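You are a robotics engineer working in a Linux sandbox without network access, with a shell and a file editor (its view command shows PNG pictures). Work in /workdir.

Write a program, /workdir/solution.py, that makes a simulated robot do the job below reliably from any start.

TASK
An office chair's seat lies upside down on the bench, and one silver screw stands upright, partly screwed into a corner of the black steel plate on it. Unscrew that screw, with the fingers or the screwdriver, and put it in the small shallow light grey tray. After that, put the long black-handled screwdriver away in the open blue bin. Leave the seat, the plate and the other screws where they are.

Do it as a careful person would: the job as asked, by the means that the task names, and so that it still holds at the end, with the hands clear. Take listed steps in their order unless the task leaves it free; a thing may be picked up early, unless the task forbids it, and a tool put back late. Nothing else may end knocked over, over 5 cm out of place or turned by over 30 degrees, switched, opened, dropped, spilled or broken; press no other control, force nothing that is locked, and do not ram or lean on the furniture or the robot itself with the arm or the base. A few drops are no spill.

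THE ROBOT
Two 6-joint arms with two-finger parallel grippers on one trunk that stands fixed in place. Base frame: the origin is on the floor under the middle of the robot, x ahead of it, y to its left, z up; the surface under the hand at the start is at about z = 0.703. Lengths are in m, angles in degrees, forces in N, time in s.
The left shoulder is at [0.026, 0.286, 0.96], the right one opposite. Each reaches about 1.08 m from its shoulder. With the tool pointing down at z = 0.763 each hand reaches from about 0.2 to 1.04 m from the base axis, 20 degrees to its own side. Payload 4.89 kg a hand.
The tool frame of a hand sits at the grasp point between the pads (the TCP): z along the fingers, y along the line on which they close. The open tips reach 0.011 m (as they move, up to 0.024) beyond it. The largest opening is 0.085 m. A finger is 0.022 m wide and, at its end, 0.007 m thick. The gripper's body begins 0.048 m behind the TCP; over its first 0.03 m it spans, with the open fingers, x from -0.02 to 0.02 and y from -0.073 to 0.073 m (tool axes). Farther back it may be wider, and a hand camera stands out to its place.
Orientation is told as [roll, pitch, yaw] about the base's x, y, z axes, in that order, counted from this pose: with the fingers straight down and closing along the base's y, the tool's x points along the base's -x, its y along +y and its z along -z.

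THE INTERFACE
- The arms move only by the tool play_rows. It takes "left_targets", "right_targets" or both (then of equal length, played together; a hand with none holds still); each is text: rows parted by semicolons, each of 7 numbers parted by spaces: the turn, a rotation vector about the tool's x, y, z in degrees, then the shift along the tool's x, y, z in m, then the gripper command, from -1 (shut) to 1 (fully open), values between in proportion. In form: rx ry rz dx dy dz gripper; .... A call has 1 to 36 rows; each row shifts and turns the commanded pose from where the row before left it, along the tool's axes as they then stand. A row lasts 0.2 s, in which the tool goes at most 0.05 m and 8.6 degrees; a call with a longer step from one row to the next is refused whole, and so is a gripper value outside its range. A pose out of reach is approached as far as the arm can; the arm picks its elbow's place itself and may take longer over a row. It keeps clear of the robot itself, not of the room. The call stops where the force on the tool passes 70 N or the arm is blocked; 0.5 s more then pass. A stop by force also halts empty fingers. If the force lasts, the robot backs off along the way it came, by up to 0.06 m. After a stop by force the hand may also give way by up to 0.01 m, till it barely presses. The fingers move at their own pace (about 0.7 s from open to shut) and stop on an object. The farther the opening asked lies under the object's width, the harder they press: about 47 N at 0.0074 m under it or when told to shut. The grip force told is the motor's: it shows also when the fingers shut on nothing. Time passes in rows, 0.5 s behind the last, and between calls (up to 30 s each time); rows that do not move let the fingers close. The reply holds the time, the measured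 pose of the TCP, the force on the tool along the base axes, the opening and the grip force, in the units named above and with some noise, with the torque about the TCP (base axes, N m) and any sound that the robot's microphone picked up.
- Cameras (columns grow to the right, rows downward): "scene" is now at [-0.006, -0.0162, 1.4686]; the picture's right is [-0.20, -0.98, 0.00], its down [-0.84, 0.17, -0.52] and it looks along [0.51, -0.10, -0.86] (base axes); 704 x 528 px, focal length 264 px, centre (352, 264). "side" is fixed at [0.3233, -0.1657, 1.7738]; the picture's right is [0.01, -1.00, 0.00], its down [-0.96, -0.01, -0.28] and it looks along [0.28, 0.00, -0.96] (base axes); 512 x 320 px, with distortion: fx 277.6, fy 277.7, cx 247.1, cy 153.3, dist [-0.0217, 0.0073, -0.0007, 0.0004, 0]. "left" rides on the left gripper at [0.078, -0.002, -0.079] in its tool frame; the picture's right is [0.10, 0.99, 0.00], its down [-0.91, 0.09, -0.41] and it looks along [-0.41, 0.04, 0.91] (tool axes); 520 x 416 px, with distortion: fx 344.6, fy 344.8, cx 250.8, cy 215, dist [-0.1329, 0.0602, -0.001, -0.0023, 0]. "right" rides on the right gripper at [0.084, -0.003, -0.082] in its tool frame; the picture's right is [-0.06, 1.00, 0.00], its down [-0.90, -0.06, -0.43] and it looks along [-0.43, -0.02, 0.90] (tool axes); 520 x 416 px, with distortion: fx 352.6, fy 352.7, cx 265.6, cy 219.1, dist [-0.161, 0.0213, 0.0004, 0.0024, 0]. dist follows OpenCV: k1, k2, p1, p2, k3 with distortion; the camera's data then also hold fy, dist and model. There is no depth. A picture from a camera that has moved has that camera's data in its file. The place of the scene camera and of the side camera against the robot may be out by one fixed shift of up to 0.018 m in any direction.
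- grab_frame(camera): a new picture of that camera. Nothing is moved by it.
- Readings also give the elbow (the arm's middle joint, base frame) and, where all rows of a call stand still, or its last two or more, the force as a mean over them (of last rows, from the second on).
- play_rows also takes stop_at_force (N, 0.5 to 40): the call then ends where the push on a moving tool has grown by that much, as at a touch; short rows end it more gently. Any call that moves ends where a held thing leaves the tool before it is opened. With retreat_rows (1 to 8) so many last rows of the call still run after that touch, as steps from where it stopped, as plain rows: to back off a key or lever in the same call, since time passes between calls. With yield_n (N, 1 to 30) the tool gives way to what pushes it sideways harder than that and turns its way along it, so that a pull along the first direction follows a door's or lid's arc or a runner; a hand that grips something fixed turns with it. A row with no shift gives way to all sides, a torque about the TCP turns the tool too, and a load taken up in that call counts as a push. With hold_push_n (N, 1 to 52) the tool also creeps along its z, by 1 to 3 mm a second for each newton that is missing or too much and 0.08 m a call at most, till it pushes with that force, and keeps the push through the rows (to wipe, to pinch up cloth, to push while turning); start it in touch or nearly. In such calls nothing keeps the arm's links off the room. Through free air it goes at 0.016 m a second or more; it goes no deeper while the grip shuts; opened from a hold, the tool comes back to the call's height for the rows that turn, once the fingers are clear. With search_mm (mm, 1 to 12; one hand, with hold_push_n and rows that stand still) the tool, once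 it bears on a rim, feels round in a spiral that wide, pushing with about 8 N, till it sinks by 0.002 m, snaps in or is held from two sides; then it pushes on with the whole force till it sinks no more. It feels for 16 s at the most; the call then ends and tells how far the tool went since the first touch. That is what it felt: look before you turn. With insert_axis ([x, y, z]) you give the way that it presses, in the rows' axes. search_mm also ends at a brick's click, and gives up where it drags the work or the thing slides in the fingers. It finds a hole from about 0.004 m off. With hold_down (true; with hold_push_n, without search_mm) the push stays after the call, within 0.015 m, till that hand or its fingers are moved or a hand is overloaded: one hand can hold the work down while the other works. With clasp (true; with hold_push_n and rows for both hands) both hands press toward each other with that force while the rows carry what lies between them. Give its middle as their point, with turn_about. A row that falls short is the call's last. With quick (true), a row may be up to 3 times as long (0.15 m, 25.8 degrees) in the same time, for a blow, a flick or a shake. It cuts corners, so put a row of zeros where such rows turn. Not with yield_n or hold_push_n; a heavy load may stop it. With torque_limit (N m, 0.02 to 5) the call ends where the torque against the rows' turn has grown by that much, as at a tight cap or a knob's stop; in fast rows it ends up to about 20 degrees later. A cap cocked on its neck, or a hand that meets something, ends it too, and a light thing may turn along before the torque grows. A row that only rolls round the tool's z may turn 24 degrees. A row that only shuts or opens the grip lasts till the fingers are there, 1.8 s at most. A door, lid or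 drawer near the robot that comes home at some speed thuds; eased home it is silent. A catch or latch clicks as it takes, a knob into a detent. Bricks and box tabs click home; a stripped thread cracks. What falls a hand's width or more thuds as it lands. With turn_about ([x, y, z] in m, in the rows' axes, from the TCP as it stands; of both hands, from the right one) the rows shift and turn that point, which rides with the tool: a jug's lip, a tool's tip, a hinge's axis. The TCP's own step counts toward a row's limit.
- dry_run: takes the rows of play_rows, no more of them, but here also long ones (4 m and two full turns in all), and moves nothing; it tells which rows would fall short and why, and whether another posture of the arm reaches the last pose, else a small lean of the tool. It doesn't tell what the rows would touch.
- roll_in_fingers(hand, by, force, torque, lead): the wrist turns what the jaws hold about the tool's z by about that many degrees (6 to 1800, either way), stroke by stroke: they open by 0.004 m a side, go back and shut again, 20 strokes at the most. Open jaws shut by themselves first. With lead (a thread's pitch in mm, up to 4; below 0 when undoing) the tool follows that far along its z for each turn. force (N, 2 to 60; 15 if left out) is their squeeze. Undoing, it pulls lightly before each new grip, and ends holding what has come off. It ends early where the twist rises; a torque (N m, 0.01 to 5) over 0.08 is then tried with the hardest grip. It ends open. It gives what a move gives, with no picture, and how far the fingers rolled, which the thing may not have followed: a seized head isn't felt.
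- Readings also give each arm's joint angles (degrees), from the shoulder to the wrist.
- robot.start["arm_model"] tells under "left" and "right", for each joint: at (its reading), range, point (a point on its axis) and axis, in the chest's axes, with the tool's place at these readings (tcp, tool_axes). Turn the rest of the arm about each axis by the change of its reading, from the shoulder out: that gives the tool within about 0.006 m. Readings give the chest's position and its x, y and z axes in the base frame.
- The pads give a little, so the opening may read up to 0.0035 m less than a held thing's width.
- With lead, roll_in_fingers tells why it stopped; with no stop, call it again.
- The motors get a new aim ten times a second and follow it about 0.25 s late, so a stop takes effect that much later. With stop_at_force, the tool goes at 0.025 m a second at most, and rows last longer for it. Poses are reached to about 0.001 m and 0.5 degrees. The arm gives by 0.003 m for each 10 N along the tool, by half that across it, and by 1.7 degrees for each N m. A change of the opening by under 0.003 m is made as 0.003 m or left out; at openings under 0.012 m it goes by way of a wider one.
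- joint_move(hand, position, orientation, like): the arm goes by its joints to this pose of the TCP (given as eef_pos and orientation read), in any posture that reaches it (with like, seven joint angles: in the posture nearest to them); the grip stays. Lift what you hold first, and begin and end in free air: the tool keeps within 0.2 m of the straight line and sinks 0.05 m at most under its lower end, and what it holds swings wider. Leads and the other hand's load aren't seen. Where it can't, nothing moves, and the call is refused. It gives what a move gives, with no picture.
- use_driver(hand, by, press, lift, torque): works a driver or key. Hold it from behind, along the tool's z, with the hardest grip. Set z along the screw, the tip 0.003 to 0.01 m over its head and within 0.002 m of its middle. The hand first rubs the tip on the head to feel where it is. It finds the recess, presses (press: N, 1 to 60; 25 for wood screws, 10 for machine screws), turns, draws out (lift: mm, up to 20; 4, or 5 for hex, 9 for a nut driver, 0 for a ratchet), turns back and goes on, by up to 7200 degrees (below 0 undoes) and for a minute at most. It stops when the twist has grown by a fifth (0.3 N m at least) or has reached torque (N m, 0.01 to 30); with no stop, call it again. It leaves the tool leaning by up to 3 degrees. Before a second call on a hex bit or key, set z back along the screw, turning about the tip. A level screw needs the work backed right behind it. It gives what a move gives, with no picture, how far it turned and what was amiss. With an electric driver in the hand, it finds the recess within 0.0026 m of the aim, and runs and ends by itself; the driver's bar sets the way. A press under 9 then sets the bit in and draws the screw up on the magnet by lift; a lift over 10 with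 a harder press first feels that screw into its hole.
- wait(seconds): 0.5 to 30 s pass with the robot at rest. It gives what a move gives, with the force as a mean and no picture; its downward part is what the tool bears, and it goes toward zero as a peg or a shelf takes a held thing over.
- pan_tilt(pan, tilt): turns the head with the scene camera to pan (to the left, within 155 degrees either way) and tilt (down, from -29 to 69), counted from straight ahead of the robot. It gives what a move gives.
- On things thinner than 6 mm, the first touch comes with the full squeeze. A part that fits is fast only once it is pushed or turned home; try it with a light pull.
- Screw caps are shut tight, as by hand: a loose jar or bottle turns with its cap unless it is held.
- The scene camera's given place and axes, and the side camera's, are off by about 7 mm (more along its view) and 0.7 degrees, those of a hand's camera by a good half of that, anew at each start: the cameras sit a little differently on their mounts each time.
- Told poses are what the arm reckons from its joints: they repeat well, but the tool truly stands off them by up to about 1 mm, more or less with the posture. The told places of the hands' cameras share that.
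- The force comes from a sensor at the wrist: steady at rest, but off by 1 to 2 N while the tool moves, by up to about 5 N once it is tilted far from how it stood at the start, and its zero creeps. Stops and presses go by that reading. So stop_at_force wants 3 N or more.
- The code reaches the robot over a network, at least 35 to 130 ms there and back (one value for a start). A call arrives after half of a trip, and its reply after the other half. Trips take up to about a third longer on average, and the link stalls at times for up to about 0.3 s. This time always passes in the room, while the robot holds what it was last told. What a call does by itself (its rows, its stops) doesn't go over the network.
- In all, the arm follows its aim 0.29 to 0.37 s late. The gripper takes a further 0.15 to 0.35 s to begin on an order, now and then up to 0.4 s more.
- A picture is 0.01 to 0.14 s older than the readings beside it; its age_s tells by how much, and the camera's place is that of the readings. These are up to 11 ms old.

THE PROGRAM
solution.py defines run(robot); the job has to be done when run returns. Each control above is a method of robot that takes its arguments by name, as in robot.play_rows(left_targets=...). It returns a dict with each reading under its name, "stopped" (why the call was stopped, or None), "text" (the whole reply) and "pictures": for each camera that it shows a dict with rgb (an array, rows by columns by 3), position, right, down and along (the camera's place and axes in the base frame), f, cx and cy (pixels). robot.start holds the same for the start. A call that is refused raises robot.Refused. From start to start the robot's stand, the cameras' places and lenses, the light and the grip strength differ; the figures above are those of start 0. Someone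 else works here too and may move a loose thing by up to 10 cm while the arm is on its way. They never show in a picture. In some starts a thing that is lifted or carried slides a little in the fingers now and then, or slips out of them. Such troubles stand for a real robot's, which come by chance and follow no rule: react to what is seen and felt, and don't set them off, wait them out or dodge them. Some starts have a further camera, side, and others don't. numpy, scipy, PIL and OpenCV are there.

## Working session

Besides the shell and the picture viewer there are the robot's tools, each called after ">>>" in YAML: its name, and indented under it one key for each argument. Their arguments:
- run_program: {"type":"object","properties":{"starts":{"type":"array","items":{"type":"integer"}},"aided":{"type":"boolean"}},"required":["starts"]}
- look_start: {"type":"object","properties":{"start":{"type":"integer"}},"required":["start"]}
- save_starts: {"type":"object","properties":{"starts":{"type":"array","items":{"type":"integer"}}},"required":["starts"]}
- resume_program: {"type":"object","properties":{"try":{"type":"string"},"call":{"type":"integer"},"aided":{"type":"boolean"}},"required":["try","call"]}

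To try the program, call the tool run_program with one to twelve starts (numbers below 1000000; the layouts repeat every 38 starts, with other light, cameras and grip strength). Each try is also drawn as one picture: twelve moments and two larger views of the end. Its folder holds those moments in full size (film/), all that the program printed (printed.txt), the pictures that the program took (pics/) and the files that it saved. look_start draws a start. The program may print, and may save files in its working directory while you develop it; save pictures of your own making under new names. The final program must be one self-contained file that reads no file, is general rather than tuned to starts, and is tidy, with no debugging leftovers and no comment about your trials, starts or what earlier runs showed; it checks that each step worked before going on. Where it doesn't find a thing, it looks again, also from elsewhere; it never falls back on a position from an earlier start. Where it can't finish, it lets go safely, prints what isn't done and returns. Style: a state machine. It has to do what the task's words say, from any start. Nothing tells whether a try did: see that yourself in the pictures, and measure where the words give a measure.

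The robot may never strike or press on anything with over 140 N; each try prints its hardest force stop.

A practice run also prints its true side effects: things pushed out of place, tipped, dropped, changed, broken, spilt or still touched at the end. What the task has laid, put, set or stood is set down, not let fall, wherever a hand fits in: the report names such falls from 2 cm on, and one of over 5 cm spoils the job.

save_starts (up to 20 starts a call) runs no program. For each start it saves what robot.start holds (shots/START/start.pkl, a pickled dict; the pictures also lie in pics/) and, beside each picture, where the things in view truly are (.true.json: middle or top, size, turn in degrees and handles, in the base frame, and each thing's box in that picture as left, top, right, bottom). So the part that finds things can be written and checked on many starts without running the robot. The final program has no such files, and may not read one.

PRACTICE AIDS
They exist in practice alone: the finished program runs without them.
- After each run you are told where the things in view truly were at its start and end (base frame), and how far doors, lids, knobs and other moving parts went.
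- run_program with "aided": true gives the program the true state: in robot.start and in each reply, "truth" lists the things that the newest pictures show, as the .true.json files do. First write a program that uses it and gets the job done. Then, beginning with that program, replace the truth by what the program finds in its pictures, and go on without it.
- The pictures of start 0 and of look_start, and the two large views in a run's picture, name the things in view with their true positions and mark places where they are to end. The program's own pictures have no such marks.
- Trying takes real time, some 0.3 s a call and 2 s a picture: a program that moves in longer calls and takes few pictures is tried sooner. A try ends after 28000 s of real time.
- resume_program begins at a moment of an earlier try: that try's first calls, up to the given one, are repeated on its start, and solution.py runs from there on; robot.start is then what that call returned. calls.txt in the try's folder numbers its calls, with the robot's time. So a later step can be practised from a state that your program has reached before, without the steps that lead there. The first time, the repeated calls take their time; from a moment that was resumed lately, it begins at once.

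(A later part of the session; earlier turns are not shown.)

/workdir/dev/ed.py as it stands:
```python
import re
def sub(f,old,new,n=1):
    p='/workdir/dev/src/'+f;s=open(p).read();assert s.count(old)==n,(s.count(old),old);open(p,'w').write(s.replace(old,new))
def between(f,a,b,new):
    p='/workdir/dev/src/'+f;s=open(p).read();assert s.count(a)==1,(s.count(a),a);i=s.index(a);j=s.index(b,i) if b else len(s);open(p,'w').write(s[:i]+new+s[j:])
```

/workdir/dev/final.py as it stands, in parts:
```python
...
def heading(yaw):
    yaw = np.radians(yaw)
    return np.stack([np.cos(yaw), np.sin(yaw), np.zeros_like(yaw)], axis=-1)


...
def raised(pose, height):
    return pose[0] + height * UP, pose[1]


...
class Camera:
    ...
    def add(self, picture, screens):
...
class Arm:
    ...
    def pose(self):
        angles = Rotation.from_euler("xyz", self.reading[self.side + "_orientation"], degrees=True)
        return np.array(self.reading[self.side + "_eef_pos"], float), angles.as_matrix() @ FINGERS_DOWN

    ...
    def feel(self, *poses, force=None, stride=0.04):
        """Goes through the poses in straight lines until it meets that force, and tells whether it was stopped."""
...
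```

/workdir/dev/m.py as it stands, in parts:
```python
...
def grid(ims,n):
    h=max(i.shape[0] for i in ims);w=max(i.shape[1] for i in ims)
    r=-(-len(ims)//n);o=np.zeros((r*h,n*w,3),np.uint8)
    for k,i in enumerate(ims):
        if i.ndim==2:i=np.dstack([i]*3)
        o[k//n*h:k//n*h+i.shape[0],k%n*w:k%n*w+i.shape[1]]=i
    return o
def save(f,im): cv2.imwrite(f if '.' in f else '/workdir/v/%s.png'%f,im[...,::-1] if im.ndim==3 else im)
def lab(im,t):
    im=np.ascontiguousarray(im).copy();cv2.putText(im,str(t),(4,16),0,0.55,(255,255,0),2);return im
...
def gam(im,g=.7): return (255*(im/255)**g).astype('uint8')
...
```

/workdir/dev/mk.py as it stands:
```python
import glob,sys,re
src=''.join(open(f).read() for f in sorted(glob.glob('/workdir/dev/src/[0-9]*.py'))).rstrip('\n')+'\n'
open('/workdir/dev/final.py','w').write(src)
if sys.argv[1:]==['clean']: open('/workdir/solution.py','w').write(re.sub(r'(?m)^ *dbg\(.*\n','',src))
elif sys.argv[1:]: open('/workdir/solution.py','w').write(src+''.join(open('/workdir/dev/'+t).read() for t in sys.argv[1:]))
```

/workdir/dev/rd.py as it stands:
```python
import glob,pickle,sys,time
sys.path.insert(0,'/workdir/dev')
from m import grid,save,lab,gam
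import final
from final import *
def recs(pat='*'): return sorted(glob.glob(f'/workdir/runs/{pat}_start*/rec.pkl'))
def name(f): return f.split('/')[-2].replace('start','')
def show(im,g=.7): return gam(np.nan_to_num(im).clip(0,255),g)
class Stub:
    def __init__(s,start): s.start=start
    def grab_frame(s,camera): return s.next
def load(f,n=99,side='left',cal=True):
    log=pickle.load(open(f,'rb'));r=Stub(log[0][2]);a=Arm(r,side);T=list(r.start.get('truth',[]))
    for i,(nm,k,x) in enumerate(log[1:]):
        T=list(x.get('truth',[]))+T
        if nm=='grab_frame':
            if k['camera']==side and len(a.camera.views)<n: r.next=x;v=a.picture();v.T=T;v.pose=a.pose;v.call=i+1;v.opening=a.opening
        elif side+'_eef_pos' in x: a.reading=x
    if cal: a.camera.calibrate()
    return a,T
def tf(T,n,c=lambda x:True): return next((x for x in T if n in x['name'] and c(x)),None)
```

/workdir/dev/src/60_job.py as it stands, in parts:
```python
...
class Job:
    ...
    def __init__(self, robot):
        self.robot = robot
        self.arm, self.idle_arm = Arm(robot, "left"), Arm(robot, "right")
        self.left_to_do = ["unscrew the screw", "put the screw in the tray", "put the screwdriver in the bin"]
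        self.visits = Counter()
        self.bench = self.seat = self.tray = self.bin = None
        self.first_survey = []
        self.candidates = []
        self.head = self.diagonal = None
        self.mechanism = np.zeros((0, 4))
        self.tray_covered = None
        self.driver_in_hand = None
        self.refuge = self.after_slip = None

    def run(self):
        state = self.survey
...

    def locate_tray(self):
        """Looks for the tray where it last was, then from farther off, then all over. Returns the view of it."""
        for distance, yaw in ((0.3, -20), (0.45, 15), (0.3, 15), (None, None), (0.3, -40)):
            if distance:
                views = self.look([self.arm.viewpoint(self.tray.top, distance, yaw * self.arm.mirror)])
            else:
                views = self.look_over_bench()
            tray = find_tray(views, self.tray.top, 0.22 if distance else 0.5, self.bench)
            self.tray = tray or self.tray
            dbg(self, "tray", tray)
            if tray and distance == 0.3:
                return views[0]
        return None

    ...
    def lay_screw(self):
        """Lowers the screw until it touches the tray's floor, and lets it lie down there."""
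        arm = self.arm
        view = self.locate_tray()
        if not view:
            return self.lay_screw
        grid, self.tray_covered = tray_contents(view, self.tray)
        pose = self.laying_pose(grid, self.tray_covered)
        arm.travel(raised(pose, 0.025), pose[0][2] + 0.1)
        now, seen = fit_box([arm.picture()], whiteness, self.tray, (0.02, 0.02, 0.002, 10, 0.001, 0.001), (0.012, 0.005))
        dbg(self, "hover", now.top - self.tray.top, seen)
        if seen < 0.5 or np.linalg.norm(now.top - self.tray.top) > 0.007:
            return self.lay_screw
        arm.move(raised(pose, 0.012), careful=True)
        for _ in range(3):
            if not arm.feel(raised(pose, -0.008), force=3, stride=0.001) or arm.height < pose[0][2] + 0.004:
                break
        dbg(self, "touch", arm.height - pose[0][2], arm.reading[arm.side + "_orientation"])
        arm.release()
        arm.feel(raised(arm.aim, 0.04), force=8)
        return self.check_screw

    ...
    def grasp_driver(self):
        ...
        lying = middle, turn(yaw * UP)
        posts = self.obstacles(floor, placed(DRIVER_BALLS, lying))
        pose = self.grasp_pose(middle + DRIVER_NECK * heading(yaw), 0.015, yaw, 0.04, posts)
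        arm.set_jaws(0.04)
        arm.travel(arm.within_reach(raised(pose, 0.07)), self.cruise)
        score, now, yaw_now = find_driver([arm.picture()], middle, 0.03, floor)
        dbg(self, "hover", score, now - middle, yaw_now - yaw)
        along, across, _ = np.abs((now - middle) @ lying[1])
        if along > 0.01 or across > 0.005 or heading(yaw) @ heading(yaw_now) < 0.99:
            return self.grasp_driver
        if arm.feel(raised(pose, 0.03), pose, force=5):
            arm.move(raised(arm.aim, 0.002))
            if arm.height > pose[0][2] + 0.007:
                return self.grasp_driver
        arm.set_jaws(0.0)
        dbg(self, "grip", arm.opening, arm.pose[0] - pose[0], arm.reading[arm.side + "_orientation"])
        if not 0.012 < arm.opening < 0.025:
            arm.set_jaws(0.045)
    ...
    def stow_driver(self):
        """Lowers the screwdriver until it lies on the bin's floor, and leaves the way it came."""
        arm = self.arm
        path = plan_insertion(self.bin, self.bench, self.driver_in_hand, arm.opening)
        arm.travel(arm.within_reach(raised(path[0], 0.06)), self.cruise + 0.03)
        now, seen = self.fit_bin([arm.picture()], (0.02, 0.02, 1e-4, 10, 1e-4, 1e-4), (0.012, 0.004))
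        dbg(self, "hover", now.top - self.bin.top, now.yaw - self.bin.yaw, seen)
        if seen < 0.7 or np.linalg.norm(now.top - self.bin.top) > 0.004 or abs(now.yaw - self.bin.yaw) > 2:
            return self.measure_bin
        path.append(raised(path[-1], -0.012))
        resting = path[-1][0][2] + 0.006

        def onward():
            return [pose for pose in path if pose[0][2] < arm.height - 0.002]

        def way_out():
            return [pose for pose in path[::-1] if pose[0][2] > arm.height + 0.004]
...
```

View /workdir/v/a.png

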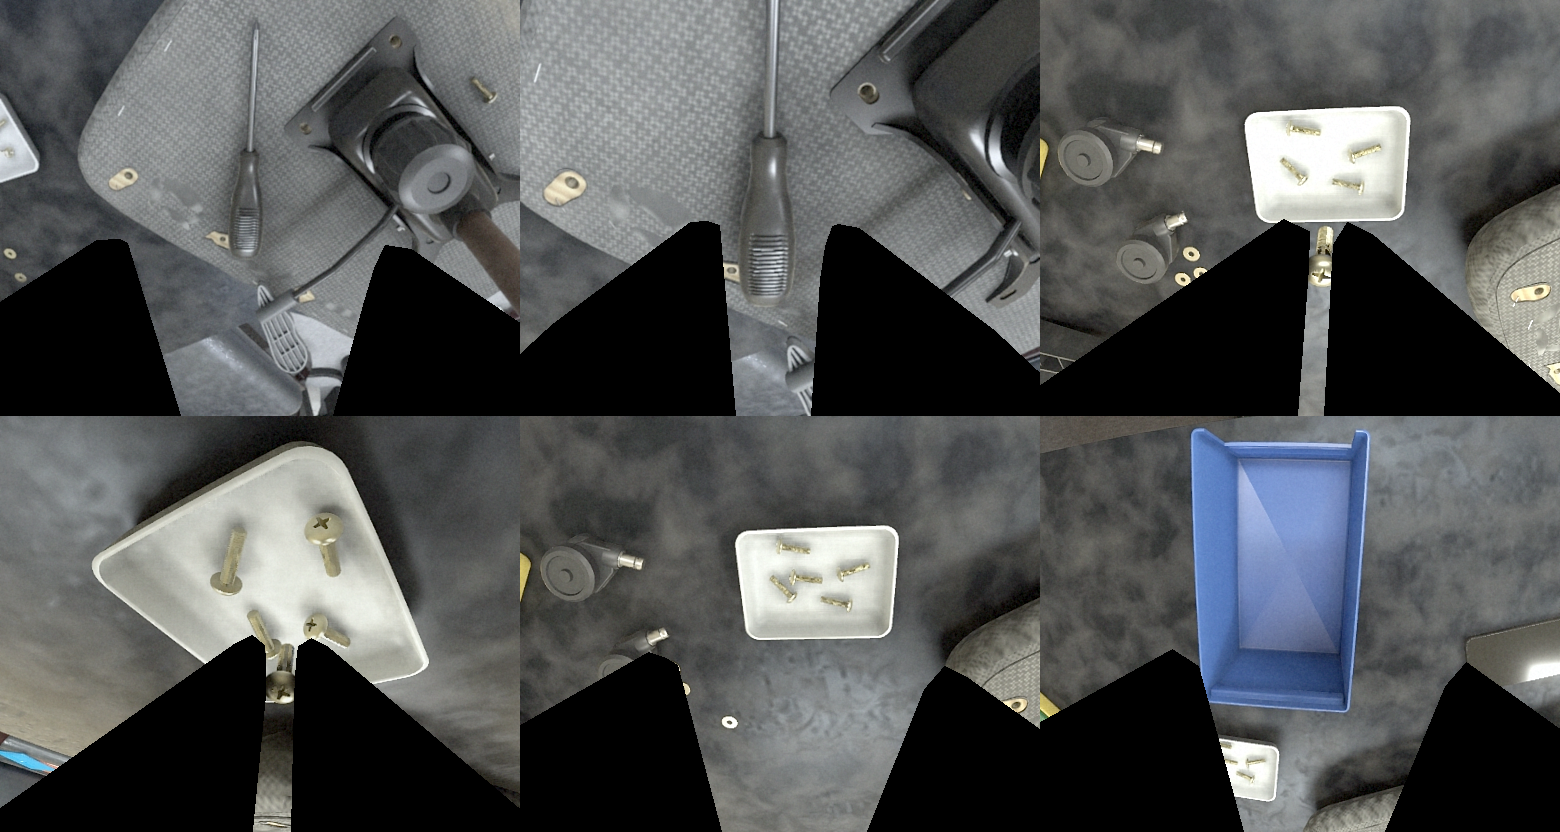

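```bash
cd /workdir/dev; cat > e.py <<'E'
from ed import *
J='60_job.py'
sub(J,"        self.refuge = self.after_slip = None\n","        self.refuge = self.after_slip = None\n        self.doubted = np.zeros(3)\n")
sub(J,"    def locate_tray(self):",'''    def first_doubt(self, place):
        """A last look can cast doubt on a measured place once; if measuring anew gives the same place, that stands."""
        doubted, self.doubted = self.doubted, place
        return np.linalg.norm(place - doubted) > 0.004

    def locate_tray(self):''')
sub(J,"        if seen < 0.5 or np.linalg.norm(now.top - self.tray.top) > 0.007:\n","        if (seen < 0.5 or np.linalg.norm(now.top - self.tray.top) > 0.007) and self.first_doubt(self.tray.top):\n")
sub(J,"        if along > 0.01 or across > 0.005 or heading(yaw) @ heading(yaw_now) < 0.99:\n","        if (along > 0.012 or across > 0.005 or heading(yaw) @ heading(yaw_now) < 0.99) and self.first_doubt(middle):\n")
sub(J,"""        if seen < 0.7 or np.linalg.norm(now.top - self.bin.top) > 0.004 or abs(now.yaw - self.bin.yaw) > 2:
""","""        moved = seen < 0.7 or np.linalg.norm(now.top - self.bin.top) > 0.004 or abs(now.yaw - self.bin.yaw) > 2
        if moved and self.first_doubt(self.bin.top):
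""")
sub(J,"""        for _ in range(3):
            if not arm.feel(raised(pose, -0.008), force=3, stride=0.001) or arm.height < pose[0][2] + 0.004:
                break
""","""        if arm.feel(raised(pose, -0.003), force=3, stride=0.001) and arm.height > pose[0][2] + 0.004:
            arm.feel(pose, force=4, stride=0.001)
""")
E
python e.py
cat > inj.py <<'E'

def _hook(s,n,k):
    j=s.__dict__.get('job')
    if not j or n!='play_rows' or 'left_targets' not in k: return
    done=s.__dict__.setdefault('done',set());st=s.state
    rng=np.random.default_rng(int(s.start['left_eef_pos'][0]*1e4)+len(st)+SEED)
    rows=k['left_targets'].split('; ')
    if st in DROP and st not in done and j.arm.load and len(rows)>8:
        done.add(st);i=int(rng.uniform(*DROP[st])*len(rows));g=rows[0].split()[-1]
        rows+=['0 0 0 0 0 0 '+g]*12
        for m in range(i,i+5): rows[m]=' '.join(rows[m].split()[:6])+' %.3f'%(-.4 if st=='lay_screw' else -.05)
        k['left_targets']='; '.join(rows[:36]);print('INJECT',st,i,len(rows)-12)
SEED=0
DROP={'lay_screw':(0,.85),'stow_driver':(0,.7)}
E
python mk.py inj.py rec.py
```

```text
(no output)
```

>>> run_program:
  starts: [183,164,165,166]
  aided: true

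```text
start 183: the program ran to its end; ended at 572 s after 348 calls; force stops 1, the hardest at 75 N; side effects: driver was dropped, not set down; long cross-head screwdriver was let fall 22 cm into its place; picture: runs/014_start183/film.png
truly, at the start (base frame, m): long cross-head screwdriver middle [0.883, -0.007, 0.781], turned -40.0 degrees; blue parts bin middle [0.457, -0.124, 0.752], turned -85.0 degrees; castor wheel middle [0.629, -0.447, 0.735], turned to -0.0 degrees (shut 0.0, open 360.0); castor wheel middle [0.736, -0.454, 0.735], turned to -0.0 degrees (shut 0.0, open 360.0); chair castor middle [0.639, -0.429, 0.717], turned -35.0 degrees; chair castor middle [0.731, -0.434, 0.717], turned 5.0 degrees; machine screw middle [0.699, -0.3, 0.702], turned -50.0 degrees; machine screw middle [0.67, -0.276, 0.702], turned -53.0 degrees; mobile phone middle [0.604, 0.11, 0.697], turned 34.0 degrees; screw tray middle [0.705, -0.27, 0.704], turned -112.0 degrees; machine screw middle [0.73, -0.261, 0.702], turned -15.0 degrees; machine screw middle [0.708, -0.237, 0.702], turned -170.0 degrees; castor wheel middle [0.629, -0.449, 0.702], turned to 0.1 degrees (shut 0.0, open 360.0); castor wheel middle [0.892, -0.51, 0.797], turned to 0.0 degrees (shut 0.0, open 360.0); castor wheel middle [0.737, -0.456, 0.702], turned to 0.1 degrees (shut 0.0, open 360.0); gas lift outer tube middle [1.022, 0.121, 1.084], slid to -0.0 (shut 0.0, open 0.1)
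truly, at the end (base frame, m): long cross-head screwdriver middle [0.585, -0.054, 0.706], turned -143.0 degrees; blue parts bin middle [0.457, -0.124, 0.752], turned -85.0 degrees; scrubbing brush middle [0.501, -0.722, 0.735], turned -101.0 degrees; sponge middle [0.526, -0.524, 0.709]
truly, parts that move: castor wheel turns from 0 (shut) to 360 (open) degrees: -0 at the start, -0 to -0 on the way, -0 at the end; castor wheel turns from 0 (shut) to 360 (open) degrees: -0 at the start, -0 to -0 on the way, -0 at the end; castor wheel turns from 0 (shut) to 360 (open) degrees: 0.1 at the start, 0.1 to 0.1 on the way, 0.1 at the end; castor wheel turns from 0 (shut) to 360 (open) degrees: 0 at the start, 0 to 0 on the way, 0 at the end; castor wheel turns from 0 (shut) to 360 (open) degrees: 0.1 at the start, 0.1 to 0.1 on the way, 0.1 at the end; gas lift outer tube slides from 0 (shut) to 100 (open) mm: -0 at the start, -0 to -0 on the way, -0 at the end; tilt tension knob turns from 0 (shut) to 720 (open) degrees: 0 at the start, 0 to 0 on the way, 0 at the end; tilt housing turns from 0 (shut) to 10 (open) degrees: -0 at the start, -0 to -0 on the way, -0 at the end
Not done: put the screwdriver in the bin

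start 164: the program ran to its end; ended at 441 s after 267 calls; force stops 0; side effects: screw was dropped, not set down; picture: runs/014_start164/film.png
truly, at the start (base frame, m): long cross-head screwdriver middle [0.902, 0.029, 0.787], turned -177.0 degrees; blue parts bin middle [0.428, -0.1, 0.765], turned -89.0 degrees; mobile phone middle [0.6, 0.253, 0.703], turned -160.0 degrees; tilt tension knob middle [0.929, 0.132, 0.858], turned to 0.0 degrees (shut 0.0, open 720.0); machine screw middle [0.89, 0.073, 0.784], turned -79.0 degrees; castor wheel middle [0.616, -0.415, 0.741], turned to -0.0 degrees (shut 0.0, open 360.0); gas lift outer tube middle [1.016, 0.148, 1.09], slid to -0.0 (shut 0.0, open 0.1); chair castor middle [0.625, -0.397, 0.723], turned -35.0 degrees; castor wheel middle [0.722, -0.423, 0.741], turned to -0.0 degrees (shut 0.0, open 360.0); castor wheel middle [0.616, -0.417, 0.708], turned to 0.1 degrees (shut 0.0, open 360.0); gas lift middle [1.016, 0.148, 0.908], turned -95.0 degrees; chair castor middle [0.718, -0.403, 0.723], turned 5.0 degrees; sponge middle [0.522, -0.487, 0.715]
truly, at the end (base frame, m): front right screw hole middle [0.89, 0.073, 0.746], turned -79.0 degrees; long cross-head screwdriver middle [0.902, 0.029, 0.787], turned -177.0 degrees; blue parts bin middle [0.428, -0.1, 0.765], turned -89.0 degrees; tilt tension knob middle [0.93, 0.132, 0.858], turned to 0.0 degrees (shut 0.0, open 720.0); machine screw middle [0.882, 0.074, 0.78], turned 78.0 degrees; gas lift middle [1.016, 0.149, 0.908], turned -95.0 degrees; tilt housing middle [0.973, 0.14, 0.805], turned to -0.0 degrees (shut 0.0, open 10.0); chair tilt mechanism middle [0.993, 0.144, 0.794], turned -79.0 degrees; machine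 screw middle [0.952, 0.222, 0.779], turned 90.0 degrees; chair seat middle [0.987, 0.142, 0.742], turned -79.0 degrees; gas lift outer tube middle [1.016, 0.149, 1.09], slid to -0.0 (shut 0.0, open 0.1); seat height lever middle [1.051, -0.057, 0.819], turned to -0.0 degrees (shut 0.0, open 9.0); mobile phone middle [0.6, 0.253, 0.703], turned -160.0 degrees; machine screw middle [0.694, -0.204, 0.708], turned -169.0 degrees; scrubbing brush middle [0.477, -0.673, 0.741], turned -106.0 degrees; machine screw middle [0.717, -0.227, 0.708], turned -15.0 degrees
truly, parts that move: tilt tension knob turns from 0 (shut) to 720 (open) degrees: 0 at the start, 0 to 0 on the way, 0 at the end; castor wheel turns from 0 (shut) to 360 (open) degrees: -0 at the start, -0 to -0 on the way, -0 at the end; gas lift outer tube slides from 0 (shut) to 100 (open) mm: -0 at the start, -0 to -0 on the way, -0 at the end; castor wheel turns from 0 (shut) to 360 (open) degrees: -0 at the start, -0 to -0 on the way, -0 at the end; castor wheel turns from 0 (shut) to 360 (open) degrees: 0.1 at the start, 0.1 to 0.1 on the way, 0.1 at the end; castor wheel turns from 0 (shut) to 360 (open) degrees: 0 at the start, 0 to 0 on the way, 0 at the end; tilt housing turns from 0 (shut) to 10 (open) degrees: -0 at the start, -0 to -0 on the way, -0 at the end; seat height lever turns from 0 (shut) to 9 (open) degrees: -0 at the start, -0 to -0 on the way, -0 at the end
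Not done: put the screw in the tray; put the screwdriver in the bin

start 165: the program ran to its end; ended at 598 s after 382 calls; force stops 0; side effects: screw was dropped, not set down; picture: runs/014_start165/film.png
truly, at the start (base frame, m): 
truly, at the end (base frame, m): long cross-head screwdriver middle [0.901, 0.185, 0.783], turned -177.0 degrees; blue parts bin middle [0.486, -0.019, 0.755], turned -99.0 degrees; castor wheel middle [0.708, -0.274, 0.736], turned to -8.3 degrees (shut 0.0, open 360.0); chair castor middle [0.712, -0.253, 0.719], turned -20.0 degrees; castor wheel middle [0.807, -0.262, 0.737], turned to -0.0 degrees (shut 0.0, open 360.0); chair castor middle [0.799, -0.242, 0.719], turned 15.0 degrees; castor wheel middle [0.708, -0.276, 0.704], turned to 8.8 degrees (shut 0.0, open 360.0); castor wheel middle [0.808, -0.263, 0.704], turned to 0.1 degrees (shut 0.0, open 360.0); machine screw middle [0.733, -0.085, 0.704], turned -40.0 degrees; machine screw middle [0.767, -0.101, 0.704], turned -37.0 degrees; flat washer middle [0.852, -0.256, 0.696], turned -71.0 degrees; sponge middle [0.701, -0.385, 0.711]; screw tray middle [0.766, -0.071, 0.706], turned -98.0 degrees; machine screw middle [0.788, -0.057, 0.704], turned -2.0 degrees; machine screw middle [0.761, -0.039, 0.704], turned -157.0 degrees; castor wheel middle [0.971, -0.291, 0.798], turned to -0.0 degrees (shut 0.0, open 360.0)
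truly, parts that move: gas lift outer tube slides from 0 (shut) to 100 (open) mm: -0 at the start, -0 to -0 on the way, -0 at the end; tilt tension knob turns from 0 (shut) to 720 (open) degrees: 0 at the start, 0 to 0 on the way, 0 at the end; tilt housing turns from 0 (shut) to 10 (open) degrees: -0 at the start, -0 to -0 on the way, -0 at the end; seat height lever turns from 0 (shut) to 9 (open) degrees: -0 at the start, -0 to -0 on the way, -0 at the end; castor wheel turns from 0 (shut) to 360 (open) degrees: -0 at the start, -0 to -0 on the way, -0 at the end; castor wheel turns from 0 (shut) to 360 (open) degrees: -0 at the start, -0 to -0 on the way, -0 at the end; castor wheel turns from 0 (shut) to 360 (open) degrees: 0.1 at the start, 0.1 to 0.1 on the way, 0.1 at the end; castor wheel turns from 0 (shut) to 360 (open) degrees: 0.1 at the start, 0.1 to 0.1 on the way, 0.1 at the end
Not done: put the screw in the tray; put the screwdriver in the bin

start 166: the program ran to its end; ended at 422 s after 275 calls; force stops 0; side effects: none; picture: runs/014_start166/film.png
truly, at the start (base frame, m): long cross-head screwdriver middle [0.86, 0.066, 0.786], turned -167.0 degrees; blue parts bin middle [0.447, -0.053, 0.759], turned -93.0 degrees; castor wheel middle [0.626, -0.38, 0.739], turned to -0.0 degrees (shut 0.0, open 360.0); castor wheel middle [0.733, -0.381, 0.739], turned to -0.0 degrees (shut 0.0, open 360.0); chair castor middle [0.635, -0.361, 0.722], turned -32.0 degrees; tilt tension knob middle [0.903, 0.187, 0.857], turned to 0.0 degrees (shut 0.0, open 720.0); mobile phone middle [0.54, 0.265, 0.702], turned -12.0 degrees; chair castor middle [0.727, -0.361, 0.722], turned 8.0 degrees; gas lift outer tube middle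 [0.988, 0.209, 1.089], slid to -0.0 (shut 0.0, open 0.1); castor wheel middle [0.893, -0.429, 0.801], turned to 0.0 degrees (shut 0.0, open 360.0); castor wheel middle [0.626, -0.382, 0.706], turned to 0.1 degrees (shut 0.0, open 360.0); castor wheel middle [0.734, -0.383, 0.706], turned to 0.1 degrees (shut 0.0, open 360.0); sponge middle [0.591, -0.48, 0.714]; machine screw middle [0.867, 0.125, 0.783], turned -76.0 degrees; chair castor middle [0.909, -0.426, 0.78], turned -92.0 degrees; castor wheel middle [0.926, -0.43, 0.801], turned to 0.0 degrees (shut 0.0, open 360.0)
truly, at the end (base frame, m): long cross-head screwdriver middle [0.867, 0.048, 0.787], turned -161.0 degrees; blue parts bin middle [0.447, -0.053, 0.759], turned -93.0 degrees; tilt tension knob middle [0.903, 0.187, 0.857], turned to 0.0 degrees (shut 0.0, open 720.0); gas lift middle [0.988, 0.209, 0.907], turned -92.0 degrees; machine screw middle [0.944, 0.081, 0.778], turned -161.0 degrees; seat height lever middle [1.036, 0.006, 0.818], turned to -0.0 degrees (shut 0.0, open 9.0); tilt housing middle [0.946, 0.198, 0.803], turned to -0.0 degrees (shut 0.0, open 10.0); chair tilt mechanism middle [0.965, 0.203, 0.792], turned -76.0 degrees; gas lift outer tube middle [0.988, 0.209, 1.089], slid to -0.0 (shut 0.0, open 0.1); chair seat middle [0.96, 0.201, 0.741], turned -76.0 degrees; machine screw middle [0.919, 0.278, 0.778], turned 94.0 degrees; scrubbing brush middle [0.512, -0.586, 0.74], turned -61.0 degrees; machine screw middle [0.715, -0.185, 0.707], turned 3.0 degrees; machine screw middle [0.686, -0.169, 0.707], turned -152.0 degrees; screw tray middle [0.694, -0.2, 0.709], turned -93.0 degrees; castor wheel middle [0.574, -0.843, 0.802], turned to 0.0 degrees (shut 0.0, open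 360.0)
truly, parts that move: castor wheel turns from 0 (shut) to 360 (open) degrees: -0 at the start, -0 to -0 on the way, -0 at the end; castor wheel turns from 0 (shut) to 360 (open) degrees: -0 at the start, -0 to -0 on the way, -0 at the end; tilt tension knob turns from 0 (shut) to 720 (open) degrees: 0 at the start, 0 to 0 on the way, 0 at the end; gas lift outer tube slides from 0 (shut) to 100 (open) mm: -0 at the start, -0 to -0 on the way, -0 at the end; castor wheel turns from 0 (shut) to 360 (open) degrees: 0 at the start, 0 to 0 on the way, 0 at the end; castor wheel turns from 0 (shut) to 360 (open) degrees: 0.1 at the start, 0.1 to 0.1 on the way, 0.1 at the end; castor wheel turns from 0 (shut) to 360 (open) degrees: 0.1 at the start, 0.1 to 0.1 on the way, 0.1 at the end; castor wheel turns from 0 (shut) to 360 (open) degrees: 0 at the start, 0 to 0 on the way, 0 at the end
Not done: put the screw in the tray; put the screwdriver in the bin
```

```bash
cd /workdir; cat > dev/o.sh <<'E'
# o.sh run start from-pattern maxlines
sed -n "/$3/,\$p" /workdir/runs/$1_start$2/out.txt | grep -v -E "turned|tray Box|bin Box|MOVED long" | sed -E 's/(\.[0-9]{3})[0-9]+/\1/g; s/[()]//g; s/  +/ /g; s/stopped in row [0-9]+ left hand: the force on the tool//; s/ [0-9]+s\]/]/; s/changed by as much as was asked; the//' | cut -c1-${5:-140} | head -${4:-30}; echo
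E
chmod +x dev/o.sh; dev/o.sh 014 183 INJECT 52; dev/o.sh 014 164 INJECT 13;  dev/o.sh 014 165 INJECT 18; dev/o.sh 014 166 INJECT 14
```

```text
INJECT lay_screw 1 20
[111] SLIPPED
[111] check_screw
[114] recover_screw
[136] fallen 19.468 [0.87 0.046 0.773] [0.869, 0.045, 0.773], [0.895 , 0.041, 0.773]
 stop 140   4
[142] regrip 0.012 0.003 [10.0, 0.1, -8.4]
[143] lay_screw
[145] laying 0.013 942
[147] hover [ 0.000 0.000 -0.002] 1.000
[149] touch -0.002 [-3.1, -6.3, -21.6]
[151] check_screw
[154] new 199 1156
[154] measure_bin
[160] search_driver
[160] search [0.346, [ 0.881, -0.007 , 0.782], -38.5, 0.308, [0.773 , 0.54 , 0.709], -67.5, 0.287, [ 0.725 , -0.345 , 0.709], 78.5]
[160] grasp_driver
[166] driver 0.449 [ 0.883 -0.009 0.782] -39.000
[169] hover 0.372 [0.001 0.000 0. ] -0.500
[171] grip 0.020 [-0.000 0. 0.000] [1.1, -4.8, -39.1]
[172] stow_driver
INJECT stow_driver 7 18
HEARD ['heard: thud'] 305.2
[173] SLIPPED
[173] check_driver
[180] in bin 0.000
[180] measure_bin
[186] search_driver
[202] search [0.305, [0.640, 0.438, 0.709], -70.0, 0.253, [ 0.727 , -0.345, 0.709], 79.5, 0.222, [ 1.066 , -0.123, 0.782], -88.0]
[202] grasp_driver
[208] driver 0.293 [0.761 0.523 0.709] 115.000
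 stop 210  passed its limit at 75 N the reading None
[210] HINDERED
[210] grasp_driver
[217] driver 0.452 [0.661 0.532 0.709] 109.000
[220] hover 0.356 [ 0.000 -0.004 0. ] 2.500
 stop 221   c 5
[222] grasp_driver
[229] driver 0.263 [0.762 0.523 0.709] 114.500
[229] search_driver
[245] search [0.319, [0.859, 0.564 , 0.709], 92.5, 0.229, [ 0.725, -0.344 , 0.709], 79.0, 0.156, [0.880, 0.115, 0.782], -86.0]
[245] grasp_driver
[251] driver 0.282 [0.818 0.482 0.709] 103.000
[257] driver 0.258 [ 0.722 -0.340 0.709] 80.500
[263] driver 0.148 [0.902 0.027 0.782] 104.500
[263] search_driver
[279] search [0.290, [0.635, 0.449, 0.709], -71.0, 0.276, [ 1.053, -0.105, 0.782], 158.0, 0.240, [ 0.726 , -0.345, 0.709], 79.5]
[279] grasp_driver
[285] driver 0.210 [0.728 0.402 0.709] 147.500
[291] driver 0.215 [ 1.060 -0.070 0.782] -78.500
[297] driver 0.255 [ 0.725 -0.341 0.709] 78.000
[297] search_driver

INJECT lay_screw 3 20
[88] SLIPPED
[88] check_screw
[91] recover_screw
[113] fallen 27.251 [0.876 0.08 0.779] [0.869, 0.080, 0.781], [0.895, 0.075, 0.781]
 stop 117   4
[119] regrip 0.002 0.009 [0.0, -15.2, -11.0]
[119] recover_screw
[142] fallen 25.956 [0.874 0.076 0.779] [0.870, 0.075, 0.781], [0.896, 0.074, 0.781]
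 stop 146   4
[148] regrip 0.003 0.008 [0.0, -0.1, -3.0]
[148] recover_screw
[171] fallen 27.106 [0.876 0.076 0.779] [0.870, 0.075, 0.781], [0.896, 0.073, 0.781]

INJECT lay_screw 7 20
HEARD ['heard: thud'] 155.0
[88] SLIPPED
[88] check_screw
[91] recover_screw
[113] fallen 19.131 [0.828 0.134 0.774] None
[119] fallen 4.196 [0.894 0.266 0.774] None
[125] fallen 2.759 [ 0.572 -0.464 0.700] None
[125] recover_screw
[147] fallen 17.713 [0.828 0.132 0.774] None
[153] fallen 3.515 [0.894 0.266 0.774] None
[159] fallen 2.582 [ 0.63 -0.492 0.774] None
[159] recover_screw
[181] fallen 19.644 [0.83 0.134 0.774] None
[187] fallen 3.998 [0.894 0.266 0.774] None
[193] fallen 3.063 [ 0.69 -0.35 0.700] None
[193] recover_screw
[215] fallen 18.966 [0.83 0.134 0.774] None

INJECT lay_screw 5 20
[94] SLIPPED
[94] check_screw
[97] recover_screw
[119] fallen 15.952 [0.94 0.072 0.781] [0.950, 0.075, 0.779], [0.925, 0.067, 0.779]
 stop 123   4
[125] regrip 0.006 0.010 [5.7, -17.7, 18.6]
[126] lay_screw
[128] tray None
[130] tray None
[132] tray None
[150] tray None
[150] lay_screw
[152] tray None
```

```bash
cd /workdir/dev; cat >> rd.py <<'E'

def pics(run,start,calls):
    log=pickle.load(open(f'/workdir/runs/{run}_start{start}/rec.pkl','rb'))
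    return [lab(gam(list(log[c][2]['pictures'].values())[0]['rgb']),f'{start}:{c}') for c in calls]
E
cat > t1.py <<'E'
from rd import *
ims=pics('014',183,[136,147,186,217])+pics('014',164,[113])+pics('014',165,[109,113])+pics('014',166,[119,128])
save('a',grid(ims,3))
E
python t1.py; ./o.sh 014 165 "^.215" 60 | grep -v None | grep -v recover
```

```text
[227] fallen 1.887 [ 0.714 -0.232 0.700] [ 0.711, -0.212 , 0.718], [ 0.703 , -0.236, 0.718]
[232] regrip 0.010 -0.008 [0.1, -0.1, 70.3]
[233] lay_screw
[257] lay_screw
[281] lay_screw
[305] lay_screw
[329] lay_screw
[353] lay_screw
 stop 379   c 4
Not done: put the screw in the tray; put the screwdriver in the bin
```

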